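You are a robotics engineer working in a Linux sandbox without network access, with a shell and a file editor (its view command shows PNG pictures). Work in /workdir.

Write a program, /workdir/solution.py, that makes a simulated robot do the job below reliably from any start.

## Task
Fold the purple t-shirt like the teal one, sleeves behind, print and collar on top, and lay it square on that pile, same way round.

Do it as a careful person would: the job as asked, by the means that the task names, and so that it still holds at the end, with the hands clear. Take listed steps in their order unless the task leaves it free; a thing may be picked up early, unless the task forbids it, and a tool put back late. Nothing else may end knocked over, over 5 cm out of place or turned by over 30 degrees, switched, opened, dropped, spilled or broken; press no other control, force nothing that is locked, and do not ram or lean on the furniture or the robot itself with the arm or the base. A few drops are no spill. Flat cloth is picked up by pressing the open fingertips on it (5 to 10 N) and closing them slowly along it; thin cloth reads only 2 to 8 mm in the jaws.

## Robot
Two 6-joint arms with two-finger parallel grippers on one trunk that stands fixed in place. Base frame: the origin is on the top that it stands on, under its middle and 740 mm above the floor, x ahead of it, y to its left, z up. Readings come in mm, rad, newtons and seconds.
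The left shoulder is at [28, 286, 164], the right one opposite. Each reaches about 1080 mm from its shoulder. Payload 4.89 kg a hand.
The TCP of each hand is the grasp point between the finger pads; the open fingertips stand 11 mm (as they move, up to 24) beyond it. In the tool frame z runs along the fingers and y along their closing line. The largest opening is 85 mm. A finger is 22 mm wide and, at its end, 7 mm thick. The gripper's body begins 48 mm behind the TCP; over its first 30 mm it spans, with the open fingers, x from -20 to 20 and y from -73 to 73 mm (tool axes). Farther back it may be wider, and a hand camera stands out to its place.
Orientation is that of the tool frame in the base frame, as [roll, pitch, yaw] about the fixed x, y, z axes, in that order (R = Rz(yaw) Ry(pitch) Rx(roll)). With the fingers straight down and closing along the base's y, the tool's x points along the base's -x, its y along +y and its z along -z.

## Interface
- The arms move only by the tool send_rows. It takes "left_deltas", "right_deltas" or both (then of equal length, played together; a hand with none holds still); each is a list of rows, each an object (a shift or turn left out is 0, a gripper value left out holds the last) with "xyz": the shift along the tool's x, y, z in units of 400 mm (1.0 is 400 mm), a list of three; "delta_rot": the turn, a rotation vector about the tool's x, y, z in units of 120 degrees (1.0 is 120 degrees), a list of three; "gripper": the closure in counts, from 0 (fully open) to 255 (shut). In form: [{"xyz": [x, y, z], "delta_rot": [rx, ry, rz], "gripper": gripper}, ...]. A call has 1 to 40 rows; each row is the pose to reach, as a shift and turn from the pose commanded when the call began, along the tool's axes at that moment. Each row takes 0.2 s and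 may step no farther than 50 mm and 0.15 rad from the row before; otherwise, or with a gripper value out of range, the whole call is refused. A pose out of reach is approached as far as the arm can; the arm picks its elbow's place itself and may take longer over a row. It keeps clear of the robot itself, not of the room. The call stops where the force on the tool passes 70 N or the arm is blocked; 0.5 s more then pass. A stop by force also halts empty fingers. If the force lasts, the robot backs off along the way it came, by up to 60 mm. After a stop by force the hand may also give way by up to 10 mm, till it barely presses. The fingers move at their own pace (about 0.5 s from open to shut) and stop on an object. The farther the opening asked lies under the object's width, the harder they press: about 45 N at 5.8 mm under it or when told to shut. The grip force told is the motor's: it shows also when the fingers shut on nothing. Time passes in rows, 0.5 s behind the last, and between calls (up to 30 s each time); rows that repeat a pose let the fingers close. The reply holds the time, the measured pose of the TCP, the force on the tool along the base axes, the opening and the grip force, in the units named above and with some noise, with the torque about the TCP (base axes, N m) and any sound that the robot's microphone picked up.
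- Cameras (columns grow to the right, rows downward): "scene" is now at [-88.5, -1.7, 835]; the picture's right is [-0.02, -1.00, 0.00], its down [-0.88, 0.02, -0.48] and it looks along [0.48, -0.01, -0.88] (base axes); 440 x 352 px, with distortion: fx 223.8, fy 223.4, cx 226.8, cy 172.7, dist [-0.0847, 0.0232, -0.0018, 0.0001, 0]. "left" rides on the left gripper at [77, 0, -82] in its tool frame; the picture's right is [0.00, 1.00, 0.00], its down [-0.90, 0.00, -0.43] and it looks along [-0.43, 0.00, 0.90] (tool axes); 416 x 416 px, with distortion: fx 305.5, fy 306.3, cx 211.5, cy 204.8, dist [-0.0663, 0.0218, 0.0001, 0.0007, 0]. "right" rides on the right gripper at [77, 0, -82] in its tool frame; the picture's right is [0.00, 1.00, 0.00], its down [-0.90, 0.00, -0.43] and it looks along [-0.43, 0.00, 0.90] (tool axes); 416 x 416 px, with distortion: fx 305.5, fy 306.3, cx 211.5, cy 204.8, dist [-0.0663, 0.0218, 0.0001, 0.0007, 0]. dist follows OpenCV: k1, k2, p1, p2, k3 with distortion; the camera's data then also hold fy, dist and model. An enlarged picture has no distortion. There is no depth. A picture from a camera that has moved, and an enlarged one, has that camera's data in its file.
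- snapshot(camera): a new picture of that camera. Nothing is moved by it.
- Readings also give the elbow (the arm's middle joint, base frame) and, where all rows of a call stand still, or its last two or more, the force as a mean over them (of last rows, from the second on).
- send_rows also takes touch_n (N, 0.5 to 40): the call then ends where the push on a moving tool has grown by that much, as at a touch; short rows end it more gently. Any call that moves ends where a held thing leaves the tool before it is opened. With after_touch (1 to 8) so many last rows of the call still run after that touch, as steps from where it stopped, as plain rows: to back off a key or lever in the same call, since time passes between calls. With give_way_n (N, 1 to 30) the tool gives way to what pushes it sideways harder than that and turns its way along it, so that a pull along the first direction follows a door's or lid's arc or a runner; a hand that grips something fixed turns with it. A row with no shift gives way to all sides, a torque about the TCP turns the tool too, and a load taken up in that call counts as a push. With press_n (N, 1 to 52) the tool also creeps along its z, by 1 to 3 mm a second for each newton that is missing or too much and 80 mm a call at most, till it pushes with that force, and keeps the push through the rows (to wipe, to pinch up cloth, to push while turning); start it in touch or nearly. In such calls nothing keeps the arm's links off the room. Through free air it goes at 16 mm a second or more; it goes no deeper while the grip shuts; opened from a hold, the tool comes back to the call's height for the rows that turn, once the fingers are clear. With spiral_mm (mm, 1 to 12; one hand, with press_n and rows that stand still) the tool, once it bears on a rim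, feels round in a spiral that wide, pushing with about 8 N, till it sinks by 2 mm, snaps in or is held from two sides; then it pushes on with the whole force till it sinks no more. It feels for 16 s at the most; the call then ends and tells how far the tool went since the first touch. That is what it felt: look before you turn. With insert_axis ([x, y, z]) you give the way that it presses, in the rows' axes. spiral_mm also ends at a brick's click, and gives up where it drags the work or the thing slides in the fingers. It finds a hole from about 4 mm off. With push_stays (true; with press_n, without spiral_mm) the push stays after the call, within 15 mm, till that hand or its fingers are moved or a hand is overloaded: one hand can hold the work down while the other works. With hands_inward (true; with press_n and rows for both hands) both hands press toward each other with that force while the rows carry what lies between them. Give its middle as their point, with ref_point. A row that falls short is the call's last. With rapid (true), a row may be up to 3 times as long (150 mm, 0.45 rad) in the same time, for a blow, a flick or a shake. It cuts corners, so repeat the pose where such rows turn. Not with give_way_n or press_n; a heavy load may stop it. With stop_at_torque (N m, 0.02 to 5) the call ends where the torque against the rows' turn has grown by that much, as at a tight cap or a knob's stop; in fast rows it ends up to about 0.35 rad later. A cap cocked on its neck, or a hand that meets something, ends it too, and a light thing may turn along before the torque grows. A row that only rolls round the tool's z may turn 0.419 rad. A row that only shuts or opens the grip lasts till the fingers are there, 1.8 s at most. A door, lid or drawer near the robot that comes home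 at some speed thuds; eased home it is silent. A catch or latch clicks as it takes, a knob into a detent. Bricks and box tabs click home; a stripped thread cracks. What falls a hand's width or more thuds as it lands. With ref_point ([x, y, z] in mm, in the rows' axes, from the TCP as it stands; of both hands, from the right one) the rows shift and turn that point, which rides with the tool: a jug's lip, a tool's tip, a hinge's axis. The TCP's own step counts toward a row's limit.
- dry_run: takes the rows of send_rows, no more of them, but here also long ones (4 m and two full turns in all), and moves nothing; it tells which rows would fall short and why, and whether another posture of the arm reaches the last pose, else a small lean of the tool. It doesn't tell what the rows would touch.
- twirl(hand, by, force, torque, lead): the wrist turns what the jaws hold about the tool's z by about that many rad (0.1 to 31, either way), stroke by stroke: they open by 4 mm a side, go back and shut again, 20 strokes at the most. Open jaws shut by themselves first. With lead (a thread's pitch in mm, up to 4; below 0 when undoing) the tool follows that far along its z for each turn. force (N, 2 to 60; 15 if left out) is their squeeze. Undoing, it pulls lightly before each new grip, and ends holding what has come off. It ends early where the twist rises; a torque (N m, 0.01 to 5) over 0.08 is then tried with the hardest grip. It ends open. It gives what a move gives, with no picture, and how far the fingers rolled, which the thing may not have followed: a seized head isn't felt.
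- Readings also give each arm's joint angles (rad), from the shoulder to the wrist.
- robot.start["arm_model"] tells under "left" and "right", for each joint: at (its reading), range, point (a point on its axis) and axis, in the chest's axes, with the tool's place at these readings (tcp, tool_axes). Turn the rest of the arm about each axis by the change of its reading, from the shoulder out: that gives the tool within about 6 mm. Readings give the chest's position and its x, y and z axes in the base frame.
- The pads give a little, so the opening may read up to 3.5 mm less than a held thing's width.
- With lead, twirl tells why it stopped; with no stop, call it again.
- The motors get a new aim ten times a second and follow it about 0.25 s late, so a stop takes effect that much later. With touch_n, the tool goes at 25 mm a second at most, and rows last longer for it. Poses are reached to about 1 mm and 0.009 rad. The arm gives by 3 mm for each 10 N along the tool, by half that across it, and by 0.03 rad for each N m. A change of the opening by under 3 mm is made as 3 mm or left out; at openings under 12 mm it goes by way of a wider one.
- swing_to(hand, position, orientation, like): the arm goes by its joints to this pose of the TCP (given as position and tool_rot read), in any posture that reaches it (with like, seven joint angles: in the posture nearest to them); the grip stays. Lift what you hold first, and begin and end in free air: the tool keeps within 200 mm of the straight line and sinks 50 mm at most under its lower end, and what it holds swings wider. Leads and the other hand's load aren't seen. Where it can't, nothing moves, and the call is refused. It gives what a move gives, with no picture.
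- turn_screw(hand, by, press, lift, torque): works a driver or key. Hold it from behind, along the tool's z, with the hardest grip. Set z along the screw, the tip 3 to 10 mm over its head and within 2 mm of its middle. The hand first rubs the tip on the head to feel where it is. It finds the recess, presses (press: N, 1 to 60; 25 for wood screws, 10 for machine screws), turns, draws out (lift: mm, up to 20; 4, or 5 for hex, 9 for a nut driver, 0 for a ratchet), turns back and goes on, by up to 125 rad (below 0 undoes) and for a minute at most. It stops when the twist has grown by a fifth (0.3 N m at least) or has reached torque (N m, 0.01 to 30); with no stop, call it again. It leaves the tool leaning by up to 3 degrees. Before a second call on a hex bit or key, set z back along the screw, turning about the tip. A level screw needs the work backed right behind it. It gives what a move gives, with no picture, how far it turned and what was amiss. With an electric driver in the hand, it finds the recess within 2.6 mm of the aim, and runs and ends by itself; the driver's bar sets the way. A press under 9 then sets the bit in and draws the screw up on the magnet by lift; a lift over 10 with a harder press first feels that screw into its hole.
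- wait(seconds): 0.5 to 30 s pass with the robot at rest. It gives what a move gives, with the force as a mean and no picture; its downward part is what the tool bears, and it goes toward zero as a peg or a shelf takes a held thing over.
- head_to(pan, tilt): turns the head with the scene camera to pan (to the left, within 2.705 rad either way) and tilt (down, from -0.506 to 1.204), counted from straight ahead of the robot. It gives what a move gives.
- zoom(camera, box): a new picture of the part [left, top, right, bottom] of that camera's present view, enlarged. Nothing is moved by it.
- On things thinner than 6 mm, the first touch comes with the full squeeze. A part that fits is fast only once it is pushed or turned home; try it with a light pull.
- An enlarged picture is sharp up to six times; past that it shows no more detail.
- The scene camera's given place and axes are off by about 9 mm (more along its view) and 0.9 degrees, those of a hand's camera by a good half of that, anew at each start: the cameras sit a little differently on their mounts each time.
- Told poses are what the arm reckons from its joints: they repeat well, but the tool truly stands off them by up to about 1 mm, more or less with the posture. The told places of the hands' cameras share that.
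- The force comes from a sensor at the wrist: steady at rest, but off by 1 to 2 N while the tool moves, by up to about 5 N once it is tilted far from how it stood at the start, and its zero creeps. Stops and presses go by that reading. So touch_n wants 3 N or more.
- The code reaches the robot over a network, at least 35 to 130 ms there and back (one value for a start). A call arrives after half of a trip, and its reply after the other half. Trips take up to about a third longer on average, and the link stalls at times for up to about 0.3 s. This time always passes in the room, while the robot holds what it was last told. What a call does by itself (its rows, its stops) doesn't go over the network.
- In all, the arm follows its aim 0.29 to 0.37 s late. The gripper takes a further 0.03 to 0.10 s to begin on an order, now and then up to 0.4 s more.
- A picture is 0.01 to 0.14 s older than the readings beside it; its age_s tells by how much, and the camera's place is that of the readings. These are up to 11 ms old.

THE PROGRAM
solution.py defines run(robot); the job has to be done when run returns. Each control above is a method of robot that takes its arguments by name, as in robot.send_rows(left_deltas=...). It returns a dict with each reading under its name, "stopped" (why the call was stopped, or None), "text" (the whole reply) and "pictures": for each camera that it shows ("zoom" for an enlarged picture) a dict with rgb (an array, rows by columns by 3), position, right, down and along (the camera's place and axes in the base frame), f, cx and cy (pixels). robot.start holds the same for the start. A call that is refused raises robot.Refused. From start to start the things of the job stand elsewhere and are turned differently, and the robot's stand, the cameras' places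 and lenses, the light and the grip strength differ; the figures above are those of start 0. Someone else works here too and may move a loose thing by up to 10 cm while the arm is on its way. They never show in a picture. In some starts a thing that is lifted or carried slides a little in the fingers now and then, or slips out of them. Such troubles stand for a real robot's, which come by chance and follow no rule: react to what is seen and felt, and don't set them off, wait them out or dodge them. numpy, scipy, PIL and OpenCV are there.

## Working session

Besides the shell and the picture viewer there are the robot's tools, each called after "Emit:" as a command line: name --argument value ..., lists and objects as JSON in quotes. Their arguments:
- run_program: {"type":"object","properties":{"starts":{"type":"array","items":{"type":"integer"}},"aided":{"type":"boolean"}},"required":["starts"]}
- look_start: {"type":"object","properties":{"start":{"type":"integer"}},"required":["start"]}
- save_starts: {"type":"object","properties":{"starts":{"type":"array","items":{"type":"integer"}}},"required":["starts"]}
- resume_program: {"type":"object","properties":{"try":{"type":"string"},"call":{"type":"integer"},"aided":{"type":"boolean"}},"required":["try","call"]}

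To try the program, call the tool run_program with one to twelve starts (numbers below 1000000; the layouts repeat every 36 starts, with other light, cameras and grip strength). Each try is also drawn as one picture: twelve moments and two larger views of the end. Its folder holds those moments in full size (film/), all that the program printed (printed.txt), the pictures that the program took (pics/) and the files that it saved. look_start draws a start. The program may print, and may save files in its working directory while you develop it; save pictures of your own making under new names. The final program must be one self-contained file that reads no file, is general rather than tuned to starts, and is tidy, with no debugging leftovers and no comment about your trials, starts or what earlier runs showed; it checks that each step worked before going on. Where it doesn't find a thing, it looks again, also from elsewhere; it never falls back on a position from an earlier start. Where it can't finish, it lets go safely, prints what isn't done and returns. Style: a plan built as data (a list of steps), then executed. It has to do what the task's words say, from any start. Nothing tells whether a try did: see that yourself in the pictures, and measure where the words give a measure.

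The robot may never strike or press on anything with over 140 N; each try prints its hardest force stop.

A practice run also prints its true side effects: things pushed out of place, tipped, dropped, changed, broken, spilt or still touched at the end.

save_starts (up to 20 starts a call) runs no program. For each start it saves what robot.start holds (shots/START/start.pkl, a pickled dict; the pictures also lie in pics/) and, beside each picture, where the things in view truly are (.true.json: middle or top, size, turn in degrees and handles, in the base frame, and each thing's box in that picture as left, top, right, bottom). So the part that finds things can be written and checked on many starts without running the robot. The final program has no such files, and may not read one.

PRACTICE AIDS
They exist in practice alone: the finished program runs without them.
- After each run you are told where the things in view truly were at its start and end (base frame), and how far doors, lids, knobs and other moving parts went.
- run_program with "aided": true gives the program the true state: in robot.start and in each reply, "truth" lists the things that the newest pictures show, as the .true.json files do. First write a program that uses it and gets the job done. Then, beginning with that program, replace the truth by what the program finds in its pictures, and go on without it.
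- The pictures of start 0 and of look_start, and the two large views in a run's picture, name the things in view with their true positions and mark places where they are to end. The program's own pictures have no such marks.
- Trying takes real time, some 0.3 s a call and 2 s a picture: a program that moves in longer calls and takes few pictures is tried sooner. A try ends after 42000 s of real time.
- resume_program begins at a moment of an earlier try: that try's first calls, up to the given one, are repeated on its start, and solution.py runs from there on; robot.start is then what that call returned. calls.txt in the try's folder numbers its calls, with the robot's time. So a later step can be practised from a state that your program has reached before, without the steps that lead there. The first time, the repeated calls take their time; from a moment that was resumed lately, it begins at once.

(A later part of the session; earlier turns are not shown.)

```bash
cd /workdir; sed -n 1,330p src/p/5_steps.py
```

```text
# ---------------------------------------------------------------- the steps

SIDE_GAP = 66     # from the packet's middle line to each hand
STRIP_CREEP = 15  # how far the shirt slides after its hem when that is lifted
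SHALLOW = 475     # the sleeves of a spread shirt hang over a table's edge that is nearer than this
STOP_SHORT = 15   # how far from their goal the hands stop on the pile, for a look at the packet

# The choices that a hand has, with their costs: its tilt at the end of a fold, its first and last tilt
# over the pile, and how far it swings aside there.
FOLDING_TILTS = {0.5: 0, 0.25: 0.5, 0.0: 1}
STACKING_TILTS = {(0.6, 0.6): 0, (0.9, 0.6): 0.1, (1.2, 0.6): 0.4, (0.3, 0.3): 0.5, (0.0, 0.0): 1}
STACKING_SWINGS = {0.0: 0, 0.45: 0.675, 0.9: 1.35}
# The hands that may carry the packet, with their gaps from its middle line.
STACKING_HANDS = {HANDS: (SIDE_GAP, 42), ("left",): (0,), ("right",): (0,)}


class Job:
    """What is known of the table, and the steps that work on it."""

    def __init__(self, robot):
        self.rig = Rig(robot)
        self.edge = self.pile = self.site = None
        self.shallow = False
        self.side = {}       # for each hand, the sign of the site's u on its side
        self.holder = None   # the hand that the shirt hangs from
        self.spin = 0.0      # how far that hand is turned
        self.sleeves = {}    # where each hand finds its sleeve, as far as that is known
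        self.bad_lays = 0    # how often in a row the shirt was laid out with no flat hem
        self.lie = None      # the bearing from the hem to the collar, as the shirt was last laid
        self.outline = self.hem = self.body = self.half = None
        self.tries = 0       # how often the present step has failed

    # ---- looking

    def look_at_pile(self):
        view = self.rig.look(vec(-130, -560), vec(self.edge, 560))
        rough = Outline(view, view.colour("teal"), PILE_TOP, "teal shirt")
        pile = find_pile(self.rig.look(rough.cells.min(0) - 50, rough.cells.max(0) + 50))
        if abs(pile.width - PILE_WIDTH) > 12 or abs(pile.length - PILE_LENGTH) > 12:
            raise Trouble("the teal shirt is partly hidden")
        return pile

    def follow_pile(self):
        """Takes note of where the pile is now, if all of it can be seen."""
        with suppress(Trouble):
            self.pile = self.look_at_pile()

    def look_at_shirt(self, height=CLOTH_TOP):
        """Clears the view and finds the shirt's outline."""
        self.rig.park()
        view = self.rig.look(vec(0, -520), vec(self.edge + 40, 520))
        rough = Outline(view, view.colour("purple"), height, "purple shirt")
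        view = self.rig.look(rough.cells.min(0) - 30, rough.cells.max(0) + 30)
        self.outline = Outline(view, view.colour("purple"), height, "purple shirt")
        return self.outline

    def look_from_hand(self, hand, height):
        view = self.rig.hand_view(hand)
        return Outline(view, view.colour("purple"), height, "purple shirt")

    def look_down_on_pile(self):
        """The shirt's outline on the pile, from right above it."""
        rig, above = self.rig, at(self.pile.frame.origin, 400)
        hand = "left" if above[1] > 0 else "right"
        for shift in (vec(70, 0), vec(150, -60 * SIDE[hand])):
            waypoint = {hand: (above + shift, aim(0, QUARTER + 0.3)), OTHER[hand]: ASIDE[OTHER[hand]]}
            if not rig.hindrances(waypoint):
                rig.move(waypoint, opening=FULL_OPENING, rest=1)
                return self.look_from_hand(hand, PILE_TOP + 15)
        return self.look_at_shirt(PILE_TOP + 20)

    def calibrate(self):
        """Finds how the scene camera sits on its mount, by showing it the fingertips."""
        rig = self.rig
        rig.robot.head_to(pan=0.0, tilt=HEAD_TILT)
        rig.head = rig.robot.snapshot(camera="scene")["pictures"]["scene"]
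        sightings = []
        for x, y, heading in ((430, 200, QUARTER), (220, 130, 2.2)):
            rig.move({hand: (vec(x, y * SIDE[hand], 170 + 30 * self.tries), aim(-heading * SIDE[hand], 0.8))
                      for hand in HANDS}, opening=0, rest=1)
            for hand in HANDS:
                position, rotation = rig.measured(hand)
                picture = rig.zoom(box_corners(position - 70, position + 70))
                pixel, match = find_fingertips(picture, position, rotation)
                if match > 0.6:
                    sightings.append((picture, position, pixel))
        if len(sightings) < 3:
            raise Trouble("the scene camera does not show the fingertips")
        rig.error = mount_error(sightings)

    def survey(self):
        """Finds the table's edge and the pile. An arm that hides the pile is parked farther aside."""
        rig = self.rig
        for aside in ([], ["left"], ["right"]):
            rig.parking = {hand: (ASIDE if hand in aside else PARKED)[hand] for hand in HANDS}
            rig.park()
            self.edge = find_table_edge(rig.look(vec(240, -300), vec(770, 300)))
            with suppress(Trouble):
                self.pile = self.look_at_pile()
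                break
        else:
            raise Trouble("the teal shirt is not in full view")
        self.site, self.shallow = choose_site(self.edge, self.pile), self.edge < SHALLOW
        self.side = {hand: SIDE[hand] * int(np.sign(self.site.u[1])) for hand in HANDS}
        self.holder = min(HANDS, key=self.side.get)

    # ---- spreading the shirt

    def hanging_pose(self, hand, spin=0.0):
        return vec(min(370, self.edge - 110), 60 * SIDE[hand], 620), aim(SIDE[hand] * (spin - 0.35))

    def watching_pose(self, hand, heading):
        """The free hand's pose for looking at the hanging shirt's lower end."""
        heading *= -SIDE[hand]
        camera = self.hanging_pose(OTHER[hand])[0] - 330 * toward(heading) - 330 * UP
        return camera - aim(heading, 0.55).apply(HAND_CAMERA), aim(heading, 0.55)

    def survey_corners(self):
        """The lying shirt's corners, seen from the head and from a hand, the likeliest cuff first."""
        rig, hand = self.rig, self.holder
        outline = self.look_at_shirt(3)
        sightings = [find_corners(outline)]
        x, y, _ = outline.middle
        for shift in (50, -50):
            above = vec(np.clip(x - 23, 170, 500), np.clip(y + shift * SIDE[hand], -200, 200), 370)
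            poses = {hand: (above, aim(0)), OTHER[hand]: ASIDE[OTHER[hand]]}
            with suppress(Trouble):
                rig.move(poses, opening=FULL_OPENING, rest=1)
                sightings.append(find_corners(self.look_from_hand(hand, 3)))
        corners, cuff = rank_corners(sightings), self.sleeves.get(hand)
        if cuff is None:
            return corners
        return sorted(corners, key=lambda c: length(c.point - cuff) - 100 * begins_cuff(c, corners))

    def find_grips(self):
        """Places to pick the shirt up by, the best first, as (point, closing direction).

        A shirt that stays doubled up, because each corner holds both halves, is lifted by its middle.
        """
        grips = []
        for corner in self.survey_corners():
            point = corner.point + 38 * corner.edge + (6 + 4 * self.tries) * corner.inward
            if off_pile(self.pile, point) > 0:
                point = self.off_the_pile(point, corner.inward, 33)
            grips.append((point, bearing(corner.inward)))
        grips.insert(0 if self.bad_lays % 5 == 4 else len(grips), (self.outline.innermost(), QUARTER))
        return [(at(point, 3 if off_pile(self.pile, point) > 0 else PILE_TOP + 15), closing)
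                for point, closing in grips
                if point[0] < self.edge - 20 and not -20 < off_pile(self.pile, point) < 33]

    def hang_up(self):
        """Lifts the shirt by one place, so that it hangs free."""
        rig, hand = self.rig, self.holder
        for point, closing in self.find_grips():
            with suppress(OutOfReach):
                lifting = [(point, LEVEL), (at(point, 220), LEVEL)]
                hold = pick_up(rig, lambda *_: lifting, {None: 0}, closing, 45, [hand])
                break
        else:
            raise Trouble("the hand cannot get at the shirt")
        self.sleeves = {}
        rig.move(hold.waypoints()[3], {hand: self.hanging_pose(hand)})

    def find_sleeve_end(self, place, outward):
        """A grip at the outer end of the cloth that lies free on the table by that place."""
        cells = self.outline.cells
        free = (cells[:, 0] < self.edge - 20) & (off_pile(self.pile, cells) > 33)
        cells = cells[free & (np.linalg.norm(cells - place, axis=1) < 70)]
        if len(cells) < 400:
            raise OutOfReach("a sleeve does not lie free")
        out = cells @ outward
        return at(cells[out > out.max() - 28].mean(0), CLOTH_TOP)

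    def lift_by_sleeves(self, places, turn):
        """Takes both sleeves off the table, the fingers turned that far, and stretches the shirt."""
        self.look_at_shirt()
        way = places["left"] - places["right"]
        grips = {hand: self.find_sleeve_end(places[hand], SIDE[hand] * unit(way)) for hand in HANDS}
        centre = vec(self.hanging_pose("left")[0][0], self.laying_frame().origin[1], 460)
        half = vec(0, min(length(grips["left"] - grips["right"]), 360) / 2)

        def route(hand, _):
            return [(grips[hand], LEVEL), (at(grips[hand], 120), LEVEL), (centre + SIDE[hand] * half, LEVEL)]

        hold = pick_up(self.rig, route, {None: 0}, bearing(way) + turn, 45)
        self.sleeves, self.spin = {}, 0.0
        hold.advance(rest=3)
        self.rig.tauten({hand: SIDE[hand] * (vec(0, 240) - half) for hand in HANDS})

    def lift_shirt(self):
        """By both sleeves at once, if it is known where they lie; that is tried only once."""
        if len(self.sleeves) == 2:
            places, self.sleeves = self.sleeves, {self.holder: self.sleeves[self.holder]}
            for turn in (0.0, QUARTER):
                with suppress(OutOfReach):
                    return self.lift_by_sleeves(places, turn)
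        return self.hang_up()

    def look_round(self, spin):
        """Spins the hanging shirt and gives the free hand's sights of it from three sides."""
        rig, holder, taker = self.rig, self.holder, OTHER[self.holder]
        self.spin = np.clip(spin, -3.1, 2.7)
        sights = []
        for heading in (1.6, 2.05, 2.5):
            poses = {holder: self.hanging_pose(holder, self.spin), taker: self.watching_pose(taker, heading)}
            rig.move(poses, rest=1 if sights else 9)
            sights.append(sight_hanging(rig.hand_view(taker), rig.position(holder) - 350 * UP, 200, 250))
        return sights

    def face_print(self):
        """Spins the shirt till its print, or else the closed side of its folds, faces the free hand."""
        glimpses = {}
        for spin in (0.0, -3.0, -1.5, 1.5):
            sights = self.look_round(spin)
            areas = [sight.print_area for sight in sights]
            if max(areas) > 0 and not facing_print(sights):
                sights = self.look_round(spin + 0.7 * np.sign(areas[0] - areas[2]))
            if facing_print(sights):
                return facing_print(sights)
            glimpses[spin] = sum(areas)
        return self.look_round(wrap(max(glimpses, key=glimpses.get) + np.pi))

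    def take_lowest(self, sights):
        """The free hand takes the lowest corner that it has seen. Whether it got it."""
        rig, hand = self.rig, OTHER[self.holder]
        grip, tip = rig.position(self.holder), triangulate(sights)
        if length(at(tip - grip, 0)) > 130 or tip[2] < 50:
            return False
        heading = -SIDE[hand] * np.clip(-SIDE[hand] * bearing(grip - tip), 1.6, 2.35)
        rotation = aim(heading, np.interp(tip[2], (70, 140), (0.85, 0.55)))
        rig.move({hand: (tip + 25 * UP - 90 * toward(heading), rotation)}, opening=76, rest=1)
        with suppress(Trouble):
            tip = triangulate(sights + 2 * [sight_hanging(rig.hand_view(hand), tip + 10 * UP, 30, 50)])
        rig.move({hand: (tip + 25 * UP, rotation)}, step=35)
        with suppress(Trouble):
            rig.shut([hand], [0])
            return True
        rig.move({hand: (tip + 25 * UP - 120 * toward(heading), rotation)}, opening=FULL_OPENING, rest=8)
        return False

    def take_sleeves(self):
        """Takes the lowest corner under the print: the other sleeve, if the shirt hangs by one."""
        if self.rig.holding == set(HANDS):
            return
        sights = self.face_print()
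        for _ in range(4):
            if self.take_lowest(sights):
                return
            sights = self.look_round(self.spin - np.copysign(0.5, self.spin))
        raise Trouble("the free hand did not get the lowest corner")

    def laying_frame(self):
        """Where the hem is to come down, clear of the pile: a frame from its middle, away from the collar."""
        away = self.site.v[0] > 0
        hem = vec(min(self.edge - 26, 470) if away else np.clip(self.edge - 320, 270, 330),
                  np.clip(self.site.point(0, 200)[1], -70, 70))
        to_pile = vec(0, np.sign(self.pile.frame.origin[1]))
        flank = BODY_WIDTH / 2 * to_pile - 80 * self.site.v
        return Frame(self.off_the_pile(hem + flank, -to_pile, 0) - flank, 0.0 if away else np.pi)

    def lay_out(self):
        """Stretches the shirt between its sleeves and lays it out so that its hem lies flat."""
        rig, holder, taker = self.rig, self.holder, OTHER[self.holder]
        frame = self.laying_frame()
        span = length(rig.position(holder) - rig.position(taker)) - 5
        nearest = 175 + max(abs(frame.origin[1]) - 70, 0)
        rotations = {holder: self.hanging_pose(holder, np.clip(self.spin, -2.1, 2.0))[1],
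                     taker: aim(-SIDE[taker] * QUARTER, 1.4)}
        laying = []
        for ahead, height in trailing_curve(CUFF_TO_HEM, 70):
            centre = frame.point(0, ahead - 290, FINGERTIPS + max(height, 55))
            centre[0] = max(centre[0], nearest)
            half = frame.u * (span if height > 120 else min(span, 390)) / 2
            laying.append({hand: (centre + self.side[hand] * half, rotations[hand]) for hand in HANDS})
        middle = (rig.position(holder) + rig.position(taker)) / 2
        start = (laying[0][holder][0] + laying[0][taker][0]) / 2
        levelling, droop = [], QUARTER * (rig.position(holder)[2] > rig.position(taker)[2] + 100)
        for share in (1 / 3, 2 / 3):
            way = self.side[taker] * frame.u * np.cos((1 - share) * droop) - UP * np.sin((1 - share) * droop)
            centre, half = middle + share * (start - middle), 0.45 * span * way
            turning = between(taker, rig.pose[taker], (centre + half, rotations[taker]), share)[1]
            levelling.append({holder: (centre - half, rotations[holder]), taker: (centre + half, turning)})
        rig.move(*levelling, laying[0], rest=3)
        rig.move(*laying[1:], step=40)
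        rig.release(dict.fromkeys(HANDS, 20 * UP), 50)
        self.lie, self.sleeves = frame.angle + np.pi, {hand: at(rig.position(hand), 0) for hand in HANDS}

    def find_trailing_sleeve(self):
        """If a hand held a corner of the hem, the sleeve that it missed trails where the hem should be.

        If the print shows beside it, the hands have to swap sleeves.
        """
        rim = self.outline.rim
        trail = self.laying_frame().local(rim)[1]
        tip = rim[trail > trail.max() - 10].mean(0)
        nearer = min(HANDS, key=lambda hand: length(self.sleeves[hand] - tip))
        self.holder = OTHER[nearer] if shows_print(self.outline) else nearer
        self.sleeves[self.holder] = tip
        if self.holder != nearer or trail.max() < -110 or self.bad_lays % 5 == 4:
            del self.sleeves[OTHER[self.holder]]

    def check_hem(self):
        """A hem that was already laid on the site may have a curled corner."""
        outline, on_site = self.look_at_shirt(), toward(self.lie) @ self.site.v > 0
        try:
            self.hem, self.bad_lays = find_hem(outline, self.lie, slack=20 * on_site), 0
        except Trouble:
            self.bad_lays += 1
            if self.sleeves and not on_site:
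                self.find_trailing_sleeve()
            raise

    def lay_face_down(self):
        """Lifts the shirt by the corners of its hem and lays it on the site.

        That turns it over if it lay the other way round, and else only lays it afresh.
        """
        self.follow_pile()
        site = self.site = choose_site(self.edge, self.pile, 16 * self.tries)
        frame, corners = self.hem
        way = int(np.sign(frame.v @ site.v))
        grips = {}
        for hand, side in self.side.items():
            inward = -way * side * frame.u
            point = at(corners[way * side], 4) + (6 + 2 * way + 4 * self.tries) * frame.v + 14 * inward
            grips[hand] = self.off_the_pile(point, inward, 24)
        gap = length(grips["left"] - grips["right"]) + 8
        turn = wrap(site.angle - bearing(way * frame.v))
        lifting = site.local(frame.origin)[1] + np.array((70, 200, 330) if way > 0 else (-50, -90, -60))
```

```bash
cd /workdir; sed -n 330,612p src/p/5_steps.py
```

```text
        lifting = site.local(frame.origin)[1] + np.array((70, 200, 330) if way > 0 else (-50, -90, -60))
        room = np.inf if site.v[0] > 0 else BODY_LENGTH + 20
        curve = list(zip(lifting, (170, 330, 460)))
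        curve += [(min(22 + ahead, room), 8 + height)
                  for ahead, height in trailing_curve(BODY_LENGTH - 26, 60)]

        def route(hand, tilt):
            u = self.side[hand] * gap / 2
            return [(grips[hand], LEVEL)] + [
                (site.point(u, v, z), tipped(-site.v, tilt * max(z - 170, 0) / 290, turn)) for v, z in curve]

        hold = pick_up(self.rig, route, {0.0: 0, 0.4: 0.2, 0.7: 0.6}, frame.angle, 36)
        self.sleeves = {}
        hold.advance(4, rest=3)
        hold.advance(step=40)
        hold.slip_off(32)
        self.lie, self.sleeves = site.angle, {hand: site.point(205 * self.side[hand], 285) for hand in HANDS}

    def check_face(self):
        """A print that runs over the table's edge shows as a bite out of the chest."""
        outline = self.look_at_shirt()
        chest = np.array([self.site.point(u, v) for u in range(-40, 41, 4) for v in range(260, 340, 4)])
        bitten = ~outline.covers(chest) & (chest[:, 0] < self.edge - 10)
        if shows_print(outline) or bitten.sum() > 20:
            self.sleeves = {OTHER[self.holder]: self.sleeves[self.holder]}
            self.holder = OTHER[self.holder]
            raise Trouble("the shirt lies face up, so the hands have to swap sleeves")

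    def check_spread(self):
        """Sleeves that were drawn over the table's edge may lie turned back; they fold in all the same."""
        outline = self.look_at_shirt()
        body = self.body = find_body(outline, self.site.angle, 200)
        if np.abs(body.edges[1] - body.edges[-1] - BODY_WIDTH).max() > 26 + 4 * self.tries:
            raise Trouble("the shirt does not lie spread out")
        reaches = [side * find_cuff(outline, body.frame, side, self.edge)[0] for side in (1, -1)]
        if min(reaches) < 166 - 8 * self.tries and self.overhang() < 45:
            raise Trouble("a sleeve is curled up")

    # ---- folding

    def overhang(self):
        """How far the collar hangs over the table's edge."""
        return self.body.frame.point(0, BODY_LENGTH)[0] - self.edge

    def off_the_pile(self, point, way, room):
        """The point, moved along way till the fingers have that much room beside the pile."""
        for _ in range(10):
            if off_pile(self.pile, point) < room:
                point = point + 4 * way
        return point

    def fold_side(self, hand, height, bias):
        """Folds the side by that hand onto the back, by the cuff and the hem's corner.

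        The first fold tugs the shoulders along; bias moves the sleeve's crease out to make up for that.
        """
        side, frame = self.side[hand], self.body.frame
        self.follow_pile()

        def mirrored(u, v, crease, shift, z):
            start = self.off_the_pile(frame.point(u - 5 * side * self.tries, v, 4), -side * frame.u, 45)
            return start, frame.point(2 * side * crease - frame.local(start)[0], v + shift, z)

        u, v = find_cuff(self.outline, frame, side, self.edge)
        overhang = np.clip((self.overhang() - 20) / 100, 0, 1)
        crease = PACKET_WIDTH / 2 + 0.13 * (side * u - 193) + bias + (bias - 9) * overhang
        sleeve = mirrored(u, v, crease, -8, height)
        hem = frame.local(self.body.corners[side])[1]
        styles = {(tilt, inset): cost + (inset - 15) / 15
                  for tilt, cost in FOLDING_TILTS.items() for inset in (15, 45)}

        def route(which, style):
            tilt, inset = style
            corner = mirrored(side * (BODY_WIDTH / 2 - 13), hem + inset, 89, 0, 10)
            near, far = sorted((corner, sleeve), key=lambda fold: fold[0][0])
            return fold_track(*(near if which == hand else far), tilt)

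        hold = pick_up(self.rig, route, styles, frame.angle + QUARTER, 32)
        self.sleeves = {}
        hold.advance()
        hold.slip_off(24)

    def fold_left(self):
        self.fold_side("left", height=14, bias=3)

    def check_left(self):
        side, outline = self.side["left"], self.look_at_shirt()
        body = self.body = find_body(outline, self.site.angle, 200, folded=[side])
        widths = body.edges[1] - body.edges[-1]
        if widths.min() < 210 or (side * body.frame.local(outline.rim)[0]).max() > 125:
            raise Trouble("the left side is not folded in")

    def fold_right(self):
        self.fold_side("right", height=22, bias=-4)

    def check_strip(self):
        outline = self.look_at_shirt(8)
        body = self.body = find_body(outline, self.site.angle, 250, folded=[1, -1])
        widths = body.edges[1] - body.edges[-1]
        if widths.min() < 135 or np.ptp(body.frame.local(outline.rim)[0]) > PACKET_WIDTH + 35:
            raise Trouble("the sides are not folded in")

    def carry_hem(self, gap, short, sight):
        """Folds the hem up to that short of the collar, the hands at most gap from the middle line.

        Shoulders that overhang are first drawn onto the table; sight then tells where they came to lie.
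        """
        frame = self.body.frame
        drag = self.overhang() + 20 if self.overhang() > -5 else 0
        seen = min(frame.local(self.outline.rim)[1].max(), BODY_LENGTH + 15)
        middle, collar = 0, BODY_LENGTH - drag if drag else seen - STRIP_CREEP
        top = np.interp(drag, (0, 120, 180), (80, 218, 246))
        styles = {(tilt, 10 + 4 * self.tries + more): cost + more / 25
                  for tilt, cost in FOLDING_TILTS.items() for more in (0, 10, 22)}

        def route(hand, style):
            (tilt, inside), side = style, self.side[hand]
            u, v = frame.local(self.body.corners[side])
            start = frame.point(side * np.clip(side * u - 16, SIDE_GAP, gap), v + inside, 6)
            start = self.off_the_pile(start, -side * frame.u, 24)
            u, end = frame.local(start)[0], collar - short + inside
            if not drag:
                return fold_track(start, frame.point(u, end, 20), tilt)
            curve = [(inside + 15, top / 2, 0), (inside + 5, top, 0),
                     (max(end - 225, inside + 5), max(0.85 * top, 145), 0),
                     (end - 130, 135, 0), (end - 60, 83, 0), (end - 20, 44, 0.6), (end, 18, 1)]
            return [(start, LEVEL)] + [(frame.point(u + middle, v, z), tipped(frame.v, share * tilt))
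                                       for v, z, share in curve]

        hold = pick_up(self.rig, route, styles, frame.angle, 40)
        self.sleeves = {}
        if drag:
            hold.advance(5, step=36, rest=1)
            middle, collar = sight(frame, collar)
        hold.advance()
        hold.slip_off(24)

    def fold_hem(self):
        self.carry_hem(SIDE_GAP, 45, self.sight_shoulders)

    def sight_shoulders(self, frame, expected):
        """The u of the shoulders' middle and the v of the collar, as the hands' cameras see them."""
        rims = {}
        for hand in HANDS:
            with suppress(Trouble):
                rims[self.side[hand]] = frame.local(self.look_from_hand(hand, CLOTH_TOP).rim)
        collar = max((v[np.abs(u) < 75].max(initial=0) for u, v in rims.values()), default=expected)
        collar = np.clip(collar, expected - 75, expected + 60)
        flanks = [side * (side * u[np.abs(v - collar + 55) < 20]).max(initial=0)
                  for side, (u, v) in rims.items()]
        both_seen = len(flanks) == 2 and abs(np.ptp(flanks) - PACKET_WIDTH) < 45
        return np.clip(np.mean(flanks), -25, 25) if both_seen else 0, collar

    # ---- folding on a shallow table

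    def halve(self):
        self.carry_hem(BODY_WIDTH / 2, 72, self.sight_collar)

    def sight_collar(self, frame, expected):
        """As sight_shoulders, from the head: hands that are far apart leave the collar in its view."""
        view = self.rig.look(frame.point(260, expected - 240), frame.point(-260, expected + 80))
        u, v = frame.local(Outline(view, view.colour("purple"), CLOTH_TOP, "purple shirt").rim)
        return 0, np.clip(v[np.abs(u) < 75].max(initial=0), expected - 45, expected + 45)

    def check_half(self):
        self.half = find_half(self.look_at_shirt(8), self.site.angle)

    def fold_flap(self, hand, height):
        """Folds the halved shirt's side by that hand onto the back. It is short, so one hand does."""
        side, frame = self.side[hand], self.half
        self.follow_pile()
        reach = np.max(side * np.array(rim_span(self.outline, frame, [95.0])))
        styles = {(tilt, 13 + 5 * self.tries + more): cost + more / 15
                  for tilt, cost in FOLDING_TILTS.items() for more in (0, 15, 30, 50)}

        def route(_, style):
            tilt, inset = style
            start = self.off_the_pile(frame.point(side * (reach - inset), 95, 6), -side * frame.u, 40)
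            out = side * frame.local(start)[0]
            crease = PACKET_WIDTH / 2 - 4 + 0.1 * (out - 143)
            return fold_track(start, frame.point(side * (2 * crease - out), 95, height), tilt)

        hold = pick_up(self.rig, route, styles, frame.angle + QUARTER, 36, [hand])
        hold.advance()
        hold.slip_off(24)

    def fold_left_flap(self):
        self.fold_flap("left", height=16)

    def check_left_flap(self):
        side = self.side["left"]
        self.half = find_half(self.look_at_shirt(8), self.site.angle, folded=[side])
        if (side * self.half.local(self.outline.rim)[0]).max() > 125:
            raise Trouble("the left side is not folded in")

    def fold_right_flap(self):
        self.fold_flap("right", height=24)

    # ---- stacking

    def check_packet(self):
        outline = self.look_at_shirt(12)
        _, width, depth = outline.box(self.site.angle)
        if abs(width - PACKET_WIDTH - 3) > 26 + 3 * self.tries or abs(depth - PACKET_LENGTH) > 40:
            raise Trouble("the shirt is not folded to the size of the pile")
        if shows_print(outline):
            raise Trouble("the print is not on the underside")

    def sight_last_pull(self):
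        """How far the packet is still to be drawn. A long one shares its excess between its two ends."""
        frame = self.pile.frame
        view = self.rig.look(frame.origin - vec(170, 170), frame.origin + vec(170, 170, PACKET_TOP))
        with suppress(Trouble):
            outline = Outline(view, view.colour("purple"), PACKET_TOP, "purple shirt")
            design = outline.GRID[outline.lift(print_mask(view, frame.origin))]
            if len(design) * outline.CELL ** 2 > 0.75 * PRINT_AREA:
                excess = frame.local(design.mean(0))[1] + PRINT_LOW - STOP_SHORT
                return STOP_SHORT + np.clip(4 + 0.55 * excess, -STOP_SHORT, 10)
        return STOP_SHORT

    def stack(self):
        """Lifts the packet by its fold and lays it on the pile, which turns the print up."""
        frame, slope = find_packet(self.outline, self.site.angle)
        hanging, pull = PACKET_LENGTH - 25, STOP_SHORT
        curve = [(hanging + 30, hanging + 50)] + trailing_curve(hanging, 25)[1:]

        def route(hand, style):
            """Where the fold is askew, the hands keep the packet's middle line straight."""
            gap, swing, first_tilt, last_tilt = style
            pile, u = self.pile.frame, self.side[hand] * gap
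            lifting = (11 + slope * u, 12), (50, 130 - slope * u), (110, hanging + 115 - slope * u)
            track = [(frame.point(u, v, z), LEVEL) for v, z in lifting]
            for ahead, height in curve + [(-pull, 0)]:
                share = min(height / hanging, 1)
                tilt = last_tilt + share * (first_tilt - last_tilt)
                v = PACKET_LENGTH / 2 - hanging + STOP_SHORT + ahead - 20 * (tilt - last_tilt)
                along = slope * (pile.v - share * (pile.v + UP)) - pile.u
                aside = -np.sign(pile.origin[1]) * swing * min(share / 0.3, 1)
                track.append((pile.point(0, v, PILE_TOP + 12 + height) + u * along,
                              tipped(toward(pile.angle + np.pi + aside), tilt,
                                     wrap(pile.angle + np.pi - frame.angle) + aside)))
            return track

        for hands, gaps in STACKING_HANDS.items():
            styles = {(gap, swing, *tilts):
                      STACKING_TILTS[tilts] + (SIDE_GAP - gap) / 12 + STACKING_SWINGS[swing]
                      for tilts, gap, swing in itertools.product(STACKING_TILTS, gaps, STACKING_SWINGS)}
            with suppress(OutOfReach):
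                hold = pick_up(self.rig, route, styles, frame.angle, 46, hands, stiffness=7)
                break
        else:
            raise Trouble("the hands cannot take the packet to the pile")
        hold.advance(2, rest=1)
        self.follow_pile()
        hold.advance(1, step=40, rest=3)
        hold.advance(len(curve) - 1, step=30)
        pull = self.sight_last_pull()
        hold.advance(step=15)
        hold.slip_off(28)

    def check_pile(self):
        """What seems amiss from the head may be a trick of the slanting view, so a hand looks again."""
        leniency = self.tries + self.shallow
        try:
            check_neat(self.look_at_shirt(PILE_TOP + 20), self.pile, leniency)
        except Trouble:
            check_neat(self.look_down_on_pile(), self.pile, leniency)

    def let_go(self):
        """Lays down whatever shut hands may hold, over the table, and leaves them open and clear of it."""
        rig = self.rig
        hands = [hand for hand in HANDS if hand in rig.holding or (self.site and rig.width(hand) < EMPTY)]
        if hands:
            middle = np.mean([rig.position(hand) for hand in hands], axis=0)
            if middle[2] > 70:
                with suppress(Trouble):
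                    shift = at(self.site.point(0, 260) - middle, 0)
                    rig.move({hand: (rig.position(hand) + shift, None) for hand in hands})
                with suppress(Trouble):
                    rig.move({hand: (at(rig.position(hand), 100), None) for hand in hands})
        low = [hand for hand in HANDS if hand in hands or rig.position(hand)[2] < 160]
        if low:
            rig.release(dict.fromkeys(low, 20 * UP), 40)
```

```bash
cd /workdir; ls tools exp runs/037* | head -120; cat tools/mockall.sh; sed -n 1,200p tools/mock.py 2>/dev/null | head -220
```

```text
exp:
e1.py
e2.py
e3.py
e4.py
e5.py
e6.py
f1.py
f2.py
g1.py
g2.py
g3.py
g4.py
h1.py
h2.py
h3.py
h4.py
h5.py
head.py
hf.py
hf_core.py
hf_wrap.py

runs/037_start101:
calls.txt
film
film.png
kept.pkl
log.txt
pics
printed.txt
solution.py

runs/037_start104:
calls.txt
film
film.png
kept.pkl
log.txt
pics
printed.txt
solution.py

runs/037_start15:
calls.txt
film
film.png
kept.pkl
log.txt
pics
printed.txt
solution.py

runs/037_start29:
calls.txt
film
film.png
kept.pkl
log.txt
pics
printed.txt
solution.py

runs/037_start32:
calls.txt
film
film.png
kept.pkl
log.txt
pics
printed.txt
solution.py

runs/037_start68:
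calls.txt
film
film.png
kept.pkl
log.txt
pics
printed.txt
solution.py

runs/037_start7:
calls.txt
film
film.png
kept.pkl
log.txt
pics
printed.txt
solution.py

runs/037_start74:
calls.txt
film
film.png
kept.pkl
log.txt
pics
printed.txt
solution.py

runs/037_start79:
calls.txt
film
film.png
kept.pkl
log.txt
pics
printed.txt
solution.py

runs/037_start84:
calls.txt
film
film.png
kept.pkl
log.txt
pics
#!/bin/bash
cd /workdir
one(){ n=$1; mkdir -p /tmp/mk$n; sed "s#/tmp/mk#/tmp/mk$n#g" tools/mock.py > /tmp/mk$n/mock.py; (python3 /tmp/mk$n/mock.py $n 2>&1 | cut -c1-200 | tr '\n' ' '; echo "dry $(grep -c dry /tmp/mk$n/log.txt)") > /tmp/mock_$n.txt; }
export -f one
echo "$@" | tr ' ' '\n' | xargs -P 2 -I{} bash -c 'one {}'
for n in "$@"; do cat /tmp/mock_$n.txt; done
"""Kinematics-only stand-in for the robot with drawn pictures: flags rows that break limits."""
import sys,pickle,json,copy,os,numpy as np,cv2
from scipy.spatial.transform import Rotation as Rot
sys.path.insert(0,'/workdir/tools')
D={}; src=open('/workdir/src/dev.py').read(); os.makedirs('/tmp/mk',exist_ok=True); os.chdir('/tmp/mk'); exec(src,D)
Chain,V,HANDS=D['Chain'],D['V'],D['HANDS']
PILES={0:(256,260,77),1:(305,244,109),2:(125,217,106),3:(292,219,121),4:(259,283,76),5:(287,246,102),6:(216,180,69),7:(222,130,80),8:(283,285,70),9:(240,256,79),10:(286,277,112),11:(265,300,70),12:(207,218,71),13:(205,220,93),14:(314,315,70),15:(200,218,85),16:(303,352,116),17:(319,313,105),18:(269,-278,-121),19:(294,344,73),20:(421,305,89),21:(250,-232,-107),22:(285,262,77),23:(273,276,104),24:(307,328,100),25:(299,276,82),26:(297,379,60),27:(326,311,113),28:(250,330,70),29:(241,245,91),30:(208,208,61),31:(302,304,106),32:(40,216,93),33:(324,418,88),34:(318,381,82),35:(230,201,74)}
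EDGE=[550,562,448,486,634,546,484,460,630,564,610,570,444,462,620,390,508,512,648,504,600,646,605,586,546,600,494,564,484,405,505,540,350,490,564,510]
HALF=[(156,0),(156,240),(183,235),(230,302),(132,395),(52,430)]
class Mock:
    class Refused(Exception): pass
    def __init__(s,n,g):
        s.n=n; s.g=g
        s.start=pickle.load(open(f'/workdir/shots/{n}/start.pkl','rb'))
        s.start['truth']=json.load(open(f'/workdir/shots/{n}/pics/000_scene.true.json'))
        s.C={h:Chain(s.start['arm_model'][h],V(0,0,164)) for h in HANDS}
        s.q={h:s.C[h].at.copy() for h in HANDS}; s.st=copy.deepcopy(s.start); s.t=0; s.w={h:85 for h in HANDS}
        s.pose={h:(np.array(s.st[h+'_position']),Rot.from_euler('xyz',s.st[h+'_tool_rot'])) for h in HANDS}
        t=0.97; s.head=dict(position=V(-90,0,835),right=V(0,-1,0),down=V(-np.sin(t),0,-np.cos(t)),along=V(np.cos(t),0,-np.sin(t)),f=224,cx=220,cy=176,rgb=np.zeros((352,440,3),np.uint8))
    def rep(s,**k):
        for h in HANDS:
            s.st[h+'_position']=list(s.pose[h][0].round(1)); s.st[h+'_tool_rot']=list(s.pose[h][1].as_euler('xyz')); s.st[h+'_width']=max(4.0,s.w[h])
        s.st['clock']=round(s.t,1); s.st['text']=''; s.st['stopped']=None
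        return {**s.st,**k}
    def play(s,k,dry):
        bad=[]; n=0
        for h in HANDS:
            L=k.get(h+'_deltas')
            if not L: continue
            p0,r0=s.pose[h]; pp,rp=p0,r0; n=len(L); assert n<=40; q0=s.q[h]
            for i,row in enumerate(L):
                p=p0+r0.apply(np.array(row['xyz'])*400); r=r0*Rot.from_rotvec(np.array(row['delta_rot'])*np.radians(120))
                if not dry and (np.linalg.norm(p-pp)>50.01 or (rp.inv()*r).magnitude()>0.1501): bad.append(('STEP',h,i))
                q=s.C[h].ik(p,r,q0)
                if q is None: bad.append(('IK',h,i,p.round())); break
                if ((q<s.C[h].lim[:,0]+.02)|(q>s.C[h].lim[:,1]-.02)).any(): bad.append(('LIM',h,i,p.round(),q.round(2)))
                if not dry and np.abs(q-q0).max()>0.6: bad.append(('FAST',h,i,p.round(),(q-q0).round(2)))
                if not dry and 'gripper' in row: assert 0<=row['gripper']<=255; s.w[h]=85*(1-row['gripper']/255)
                q0=q; pp,rp=p,r
            if not dry: s.pose[h]=(p,r); s.q[h]=q0
        return bad,n
    def send_rows(s,**k):
        bad,n=s.play(k,False)
        if bad: print('!!',s.n,s.spy().tag,bad[:2])
        s.t+=0.2*n+0.65
        return s.rep()
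    def dry_run(s,**k):
        bad,_=s.play(k,True); return dict(text='\n'.join(h+' hand would fall short '+str([b for b in bad if b[1]==h][0]) for h in HANDS if any(b[1]==h for b in bad)) if bad else 'every row is in reach',stopped=None)
    def spy(s): return s.g['SPY'][0]
    def draw(s,p):
        g=s.g; v=g['View'](p); im=np.zeros((352,440,3),np.uint8); im[:]=(150,125,105); F=g['Frame']
        def poly(P,c): cv2.fillPoly(im,[(v.pixel(np.array(P))*16).clip(-1e5,1e5).astype(np.int32)],c,cv2.LINE_AA,4)
        def rect(f,u0,u1,v0,v1,z,c): poly([f.point(u0,v0,z),f.point(u1,v0,z),f.point(u1,v1,z),f.point(u0,v1,z)],c)
        rect(F(V(0,0,0),0),-650,650,-150,EDGE[s.n],0,(135,92,60))
        x,y,a=PILES[s.n]; P=F(V(x,y,0),np.radians(a+90)); rect(P,-88,88,-109,109,34,(60,110,110)); rect(P,-30,30,-60,20,42,(190,185,170)); rect(P,-7,7,20,45,42,(180,140,50))
        tag=s.spy().tag; job=s.spy().job; pu=(85,58,100); S=job.site
        lo=0; dr=max(S.point(0,436)[0]-job.edge+20,0) if S else 0
        def shape(c0,c1,lo):
            poly([S.point(np.clip(u,c0,c1),max(w,lo),5) for u,w in HALF+[(-u,w) for u,w in HALF[::-1]]],pu)
        def hull(P,c): cv2.fillConvexPoly(im,cv2.convexHull(v.pixel(np.array(P)).clip(-1e4,1e4).round().astype(np.int32)),c)
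        if tag=='check_hem': h=min(job.edge-42,470); y=np.clip(S.point(0,200)[1],-70,70); rect(F(V(0,y,0),0),-152,152,*((150,h) if S.v[0]>0 else (330,610)),5,pu)
        elif tag=='fold_hem': rect(S,-92,92,200-dr,436-dr,5,pu)
        elif tag in('check_face','check_spread','fold_left'): shape(-300,300,lo)
        elif tag in('check_left','fold_right'): shape(*((-300,92) if job.side['left']>0 else (-92,300)),lo)
        elif tag in('halve','check_half','fold_left_flap','check_left_flap','fold_right_flap'):
            d=max(S.point(0,436)[0]-job.edge+15,10); lim=[-300,300]
            if tag in('check_left_flap','fold_right_flap'): lim=[-300,92]
            poly([S.point(np.clip(u,*lim),max(w,206)-d,5) for u,w in HALF+[(-u,w) for u,w in HALF[::-1]]],pu); rect(S,max(lim[0],-156),min(lim[1],156),206-d,410-d,5,pu)
        elif tag=='check_strip': shape(-92,92,lo)
        elif tag=='check_packet': rect(S,-92,92,205-dr,430-dr,12,pu)
        elif tag in('check_pile','stack') and (tag=='check_pile' or job.rig.position('left')[2]<120): rect(P,-92,92,-112,112,52,pu); rect(P,-12,12,-60,20,62,(190,185,170))
        elif tag=='take_sleeves':
            H=job.rig.position(job.holder); k=g['SIDE'][job.holder]
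            hull([H+V(a,b,c) for a in(-45,45) for b in(-45,45) for c in(-100,-380)]+[H+V(20,-55*k,-465)],pu); hull([H+V(a,b-k*10,c) for a in(-10,10) for b in(-10,10) for c in(-180,-230)],(190,185,170))
        elif tag=='lift_shirt' and job.lie is not None: shape(-300,300,lo)
        elif tag in('survey','lift_shirt'):
            t=[t for t in (s.start['truth']['things'] if isinstance(s.start['truth'],dict) else s.start['truth']) if 'purple' in t['name']][0]
            c=np.array(t['centre']); n=np.array(t['neck'])-c; f=F(c,np.arctan2(n[1],n[0])-np.arctan2(-55,25))
            poly([f.point(u,w,3) for u,w in((122,57),(98,-10),(100,-50),(60,-90),(-20,-100),(-80,-70),(-110,-25),(-90,50),(0,110),(50,110),(80,73))],pu)
        for h in HANDS:
            if tag=='calibrate':
                for lo,hi in (((-11,-7,-14),(11,7,24)),((-11,-13,-30),(11,13,6)),((-20,-50,-110),(20,50,-30))):
                    cv2.fillConvexPoly(im,cv2.convexHull(v.pixel(s.pose[h][0]+s.pose[h][1].apply(g['box_corners'](lo,hi))).round().astype(np.int32)),(50,50,50))
        return {**p,'rgb':im}
    def snapshot(s,camera):
        c=s.head
        if camera!='scene':
            p,r=s.pose[camera]; c=dict(position=p+r.apply([77,0,-82]),right=r.apply([0,1,0]),down=r.apply([-.9,0,-.43]),along=r.apply([-.43,0,.9]),f=260,cx=220,cy=176)
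        return s.rep(pictures={camera:s.draw(c)})
    def zoom(s,camera,box):
        assert box[2]>box[0] and box[3]>box[1]
        k=min(440/(box[2]-box[0]),352/(box[3]-box[1])); p=dict(s.head)
        p['f']=224*k; p['cx']=220+(220-(box[0]+box[2])/2)*k; p['cy']=176+(176-(box[1]+box[3])/2)*k
        return s.rep(pictures={'zoom':s.draw(p)})
    def __getattr__(s,a): return lambda **k: s.rep()
if __name__=='__main__':
    for n in sys.argv[1:]:
        g={'__name__':'sol'}; exec(open('/workdir/solution.py').read(),g); g['MOCK']=True; g['MOCK_START']=int(n); m=Mock(int(n),g); g['run'](m); print(n,'t',round(m.t))
```

```bash
cd /workdir; cat src/wrap.py; cat exp/h5.py
```

```text
# ======== development wrapper ========
import pickle, time, traceback
_out=open('log.txt','w')
def log(*a): print(*a,file=_out,flush=True)
SPY=[]; CAP=330
class Cap(Exception): pass
class Spy:
    def __init__(s,robot):
        SPY.append(s); s._r=robot; s.start=robot.start; s.Refused=robot.Refused; s.tag=''; s.kept=[]; s.t0=time.time(); s.last=robot.start; s.things={}; s.shirt=None; s.note(robot.start)
    def note(s,r):
        T=r.get('truth')
        if T:
            for t in (T['things'] if isinstance(T,dict) else T):
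                s.things[t['name']]=t
                if 'purple' in t['name']: s.shirt=t
    def __getattr__(s,name):
        def call(**k):
            if s.last['clock']>CAP: raise Cap('time cap')
            r=getattr(s._r,name)(**k); s.note(r)
            if 'left_position' in r: s.last=r
            if name=='dry_run':
                if 'short' in r['text']: log('   dry:',r['text'][:210].replace('\n',' | '))
            elif name in('snapshot','zoom'):
                for c,p in r['pictures'].items():
                    s.kept.append(dict(cam=('z'+k['camera'] if name=='zoom' else c),tag=s.tag,pic=p,truth=s.shirt,things=dict(s.things),t=s.last['clock'],err=getattr(s,'job',None) and s.job.rig.error,
                        cmd={h:(np.array(s.last[h+'_position']),Rotation.from_euler('xyz',s.last[h+'_tool_rot'])) for h in HANDS}))
            else:
                hs=[h for h in HANDS if h+'_deltas' in k]
                log(s.tag,name,len(k[hs[0]+'_deltas']) if hs else '','P' if 'press_n' in k else '','t',r['clock'],'real',round(time.time()-s.t0),r['stopped'] or '',*[f"{h[0]}{np.round(r[h+'_position']).astype(int).tolist()} w{r[h+'_width']}" for h in hs])
                if 'short' in r['text'][:400] or 'sound' in r['text'] or 'thud' in r['text']: log('      text:',[l[:200] for l in r['text'].split('\n') if 'short' in l or 'sound' in l or 'thud' in l])
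            return r
        return call
    def save(s): pickle.dump(s.kept,open('kept.pkl','wb'))

MOCK=False; FORCE=False
_run=run
SETBACKS=2; CAP=270
def top_views(job):
    rig=job.rig; p=job.pile.frame; hand='left' if p.origin[1]>0 else 'right'; q=aim(0,QUARTER+0.3)
    for P in (at(p.origin,400)+vec(70,0),at(p.origin,400)+vec(150,-60*SIDE[hand])):
        if not rig.hindrances({hand:(P,q),OTHER[hand]:(vec(560,300*SIDE[OTHER[hand]],380),None)}):
            rig.move({hand:(P,q),OTHER[hand]:(vec(560,300*SIDE[OTHER[hand]],380),None)},opening=85,rest=1); rig.hand_view(hand); break
    rig.park()
def run(robot):
    spy=Spy(robot)
    def wrapped(f):
        def g(job):
            spy.job=job; spy.tag=f.__name__
            try:
                f(job)
                if f.__name__=='check_pile' and FORCE and job.edge>520 and not job.tries: raise Trouble('forced')
            except Exception as e:
                log('!!',f.__name__,repr(e))
                if f.__name__!='check_pile': raise
            finally:
                if f.__name__=='check_pile':
                    spy.tag='top'
                    with suppress(Trouble): top_views(job)
                spy.save()
            if f.__name__ in('survey','lay_face_down'): log('site',job.edge,job.pile.frame.origin.round(),round(job.pile.frame.angle,2),job.site.origin,round(job.site.angle,2))
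        return g
    lp=Job.sight_shoulders
    def sight_shoulders(job,frame,expected):
        r=lp(job,frame,expected); log('COLLAR',round(expected),np.round(r),'edge',job.edge); return r
    Job.sight_shoulders=sight_shoulders
    sd=Rig.send
    def send(rig,rows,openings=(),**o):
        try: sd(rig,rows,openings,**o)
        finally:
            if not o and rig.miss(rows[-1])>12: log('   MISS',[(h,np.round(p[0]).tolist()) for h,p in rows[-1].items()],rig.reply['text'][:500].replace('\n',' | '))
    Rig.send=send
    pu=pick_up
    def pick(*a,**k):
        h=pu(*a,**k); log('WAYS',[(w.hand[0],w.style,np.round(w.rotation.apply([1,0,0])[:2],1).tolist(),np.round(w.rotation.apply(UP)[:2],2).tolist(),round(w.cost,1)) for w in h.ways]); return h
    globals()['pick_up']=pick
    lc=Job.sight_collar
    def sight_collar(job,frame,expected):
        r=lc(job,frame,expected); log('COLLAR',round(expected),np.round(r),'edge',job.edge); return r
    Job.sight_collar=sight_collar
    LISTS=(SPREADING,SIDES_FIRST,HEM_FIRST,STACKING)
    W={s.action:wrapped(s.action) for L in LISTS for s in L}
    for L in LISTS: L[:]=[s._replace(action=W[s.action],back_to=[W[b] for b in s.back_to]) for s in L]
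    try: _run(spy)
    except Exception as e: print(repr(e)); log(traceback.format_exc())
    spy.save()
```

```bash
cd /workdir; for s in 32 68 104; do echo == $s; grep -v '^   dry' runs/037_start$s/log.txt | grep -E 'site|WAYS|!!|stack|check_packet' | cut -c1-220 | tail -16; grep '^   dry' runs/037_start$s/log.txt | sed -E 's/[0-9]+/N/g' | cut -c1-190 | sort | uniq -c | sort -rn | head -12; done; tail -5 runs/037_start32/calls.txt; grep -n . runs/037_start32/calls.txt | wc -l
```

```text
== 32
WAYS [('l', 0.0, [-0.0, 1.0], [0.0, 0.0], np.float64(-0.7)), ('r', 0.0, [0.0, -1.0], [0.0, 0.0], np.float64(-0.5))]
site 350.0 [ 39. 215.   0.] -3.06 [ 72. -72.   0.] 0.0
WAYS [('l', (0.5, 10), [0.0, 1.0], [0.0, 0.0], np.float64(-0.8)), ('r', (0.5, 10), [-0.0, -1.0], [-0.0, -0.13], np.float64(-0.3))]
WAYS [('l', (0.5, 13), [-1.0, 0.0], [0.0, 0.0], np.float64(-0.4))]
WAYS [('r', (0.5, 13), [-1.0, 0.0], [-0.13, 0.0], np.float64(-0.1))]
check_packet send_rows 10  t 164.5 real 2593  r[561, -172, 379] w24.4
stack send_rows 16  t 245.2 real 2742  l[151, -83, 76] w46.4
stack send_rows 2  t 247.5 real 2752  l[149, -82, 36] w46.0
stack send_rows 6 P t 251.4 real 2870  l[149, -82, 28] w3.6
WAYS [('l', (0, 0.45, 0.6, 0.6), [0.0, 1.0], [0.0, 0.0], np.float64(5.4))]
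stack send_rows 9  t 254.0 real 2979  l[247, -84, 341] w3.6
stack send_rows 15  t 258.0 real 3108  l[-100, 192, 327] w3.2
stack send_rows 16  t 262.0 real 3242  l[128, 223, 78] w3.2
stack send_rows 1  t 263.1 real 3289  l[143, 224, 78] w3.2
stack send_rows 4  t 264.8 real 3346  l[174, 226, 162] w28.0
!! check_pile Cap('time cap')
      2    dry: left hand would fall short: row N, N, N, N, N, N, N, N, N (row N: the arm would meet the robot's body; short by N.N mm and N.N rad; no clear posture reaches the last pose from here; 
      1    dry: right hand would fall short: row N (row N: the arm would meet the robot's body; short by N.N mm and N.N rad; another posture of the arm reaches the last pose)
      1    dry: left hand would fall short: row N, N, N, N, N, N, N, N, N, N (row N: the arm would meet the robot's body; short by N.N mm and N.N rad; no clear posture reaches the last pose from her
      1    dry: left hand would fall short: row N, N, N, N, N, N, N, N, N, N (row N: the arm would meet the other arm; short by N.N mm and N.N rad; another posture of the arm reaches the last pose) 
      1    dry: left hand would fall short: row N, N, N, N, N, N, N (row N: the arm would meet the robot's body; short by N.N mm and N.N rad; another posture of the arm reaches the last pose) | righ
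      1    dry: left hand would fall short: row N, N, N (row N: the arm would meet the robot's body; short by N.N mm and N.N rad; another posture of the arm reaches the last pose) | right hand would
== 68
WAYS [('l', 0.0, [-0.1, 1.0], [0.0, 0.0], np.float64(-0.7)), ('r', 0.0, [0.1, -1.0], [0.0, 0.0], np.float64(-0.5))]
site 348.0 [ 38. 217.   0.] -3.04 [ 72. -72.   0.] 0.0
WAYS [('l', (0.5, 10), [-0.0, 1.0], [0.0, 0.0], np.float64(-0.8)), ('r', (0.5, 10), [0.0, -1.0], [0.0, -0.13], np.float64(-0.3))]
WAYS [('l', (0.5, 13), [-1.0, -0.0], [0.0, 0.0], np.float64(-0.4))]
WAYS [('r', (0.5, 13), [-1.0, -0.0], [-0.13, -0.0], np.float64(-0.1))]
check_packet send_rows 10  t 157.7 real 2512  r[560, -169, 376] w24.2
stack send_rows 16  t 245.6 real 2670  l[137, -75, 79] w46.0
stack send_rows 3  t 248.1 real 2686  l[137, -76, 37] w46.0
stack send_rows 6 P t 251.7 real 2777  l[138, -76, 29] w3.5
WAYS [('l', (0, 0.45, 0.6, 0.6), [-0.0, 1.0], [0.0, 0.0], np.float64(5.4))]
stack send_rows 9  t 254.3 real 2876  l[236, -74, 342] w3.1
stack send_rows 14  t 258.2 real 2999  l[-101, 190, 328] w3.1
stack send_rows 16  t 262.2 real 3147  l[126, 225, 80] w3.1
stack send_rows 2  t 263.6 real 3209  l[141, 227, 79] w3.1
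stack send_rows 4  t 265.4 real 3254  l[172, 230, 163] w28.1
!! check_pile Cap('time cap')
      1    dry: left hand would fall short: row N, N, N, N, N, N, N, N, N, N (row N: the arm would meet the robot's body; short by N.N mm and N.N rad; no clear posture reaches the last pose from her
      1    dry: left hand would fall short: row N, N, N, N, N, N, N, N, N, N (row N: the arm would meet the other arm; short by N.N mm and N.N rad; another posture of the arm reaches the last pose) 
      1    dry: left hand would fall short: row N, N, N, N, N, N, N, N, N (row N: the arm would meet the robot's body; short by N.N mm and N.N rad; no clear posture reaches the last pose from here; 
      1    dry: left hand would fall short: row N, N, N, N, N, N, N, N (row N: the arm would meet the robot's body; short by N.N mm and N.N rad; another posture of the arm reaches the last pose) | r
      1    dry: left hand would fall short: row N, N, N, N, N, N (row N: the arm would meet the robot's body; short by N.N mm and N.N rad; no clear posture reaches the last pose from here; it does w
      1    dry: left hand would fall short: row N, N (row N: the arm would meet the robot's body; short by N.N mm and N.N rad; another posture of the arm reaches the last pose) | right hand would fa
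== 104
WAYS [('l', 0.0, [-0.1, 1.0], [0.0, 0.0], np.float64(-0.7)), ('r', 0.0, [0.1, -1.0], [0.0, 0.0], np.float64(-0.5))]
site 350.0 [ 38. 216.   0.] -3.05 [ 72. -72.   0.] 0.0
WAYS [('l', (0.5, 10), [0.0, 1.0], [0.0, 0.0], np.float64(-0.8)), ('r', (0.5, 10), [-0.0, -1.0], [-0.0, -0.13], np.float64(-0.3))]
WAYS [('l', (0.5, 13), [-1.0, 0.0], [0.0, 0.0], np.float64(-0.4))]
WAYS [('r', (0.5, 13), [-1.0, 0.0], [0.0, 0.0], np.float64(-0.5))]
check_packet send_rows 10  t 160.3 real 2709  r[562, -172, 377] w23.6
stack send_rows 16  t 243.5 real 2862  l[130, -79, 78] w46.0
stack send_rows 3  t 245.9 real 2890  l[131, -79, 36] w46.0
stack send_rows 6 P t 253.9 real 3173  l[131, -80, 28] w4.4
WAYS [('l', (0, 0.45, 0.6, 0.6), [0.0, 1.0], [0.0, 0.0], np.float64(5.4))]
stack send_rows 9  t 256.5 real 3260  l[229, -79, 342] w4.0
stack send_rows 14  t 260.4 real 3381  l[-102, 192, 325] w3.6
stack send_rows 16  t 264.5 real 3537  l[125, 223, 80] w3.6
stack send_rows 1  t 265.6 real 3594  l[140, 224, 79] w3.6
stack send_rows 4  t 267.4 real 3644  l[172, 227, 163] w27.6
!! check_pile Cap('time cap')
      2    dry: left hand would fall short: row N, N, N, N, N, N, N, N, N (row N: the arm would meet the robot's body; short by N.N mm and N.N rad; no clear posture reaches the last pose from here; 
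      1    dry: left hand would fall short: row N, N, N, N, N, N, N, N, N, N (row N: the arm would meet the robot's body; short by N.N mm and N.N rad; no clear posture reaches the last pose from her
      1    dry: left hand would fall short: row N, N, N, N, N, N, N, N (row N: the arm would meet the robot's body; short by N.N mm and N.N rad; another posture of the arm reaches the last pose) | r
      1    dry: left hand would fall short: row N, N, N, N, N, N, N, N (row N: the arm would meet the other arm; short by N.N mm and N.N rad; another posture of the arm reaches the last pose) | righ
      1    dry: left hand would fall short: row N, N, N, N, N, N, N (row N: the arm would meet the robot's body; short by N.N mm and N.N rad; another posture of the arm reaches the last pose) | righ
      1    dry: left hand would fall short: row N, N, N, N, N (row N: the arm would meet the robot's body; short by N.N mm and N.N rad; another posture of the arm reaches the last pose) | right hand
      1    dry: left hand would fall short: row N, N, N, N (row N: the arm would meet the robot's body; short by N.N mm and N.N rad; another posture of the arm reaches the last pose)
118 268.1 s send_rows
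119 268.1 s zoom
120 268.3 s zoom
121 268.5 s dry_run
122 271.4 s send_rows
122
```

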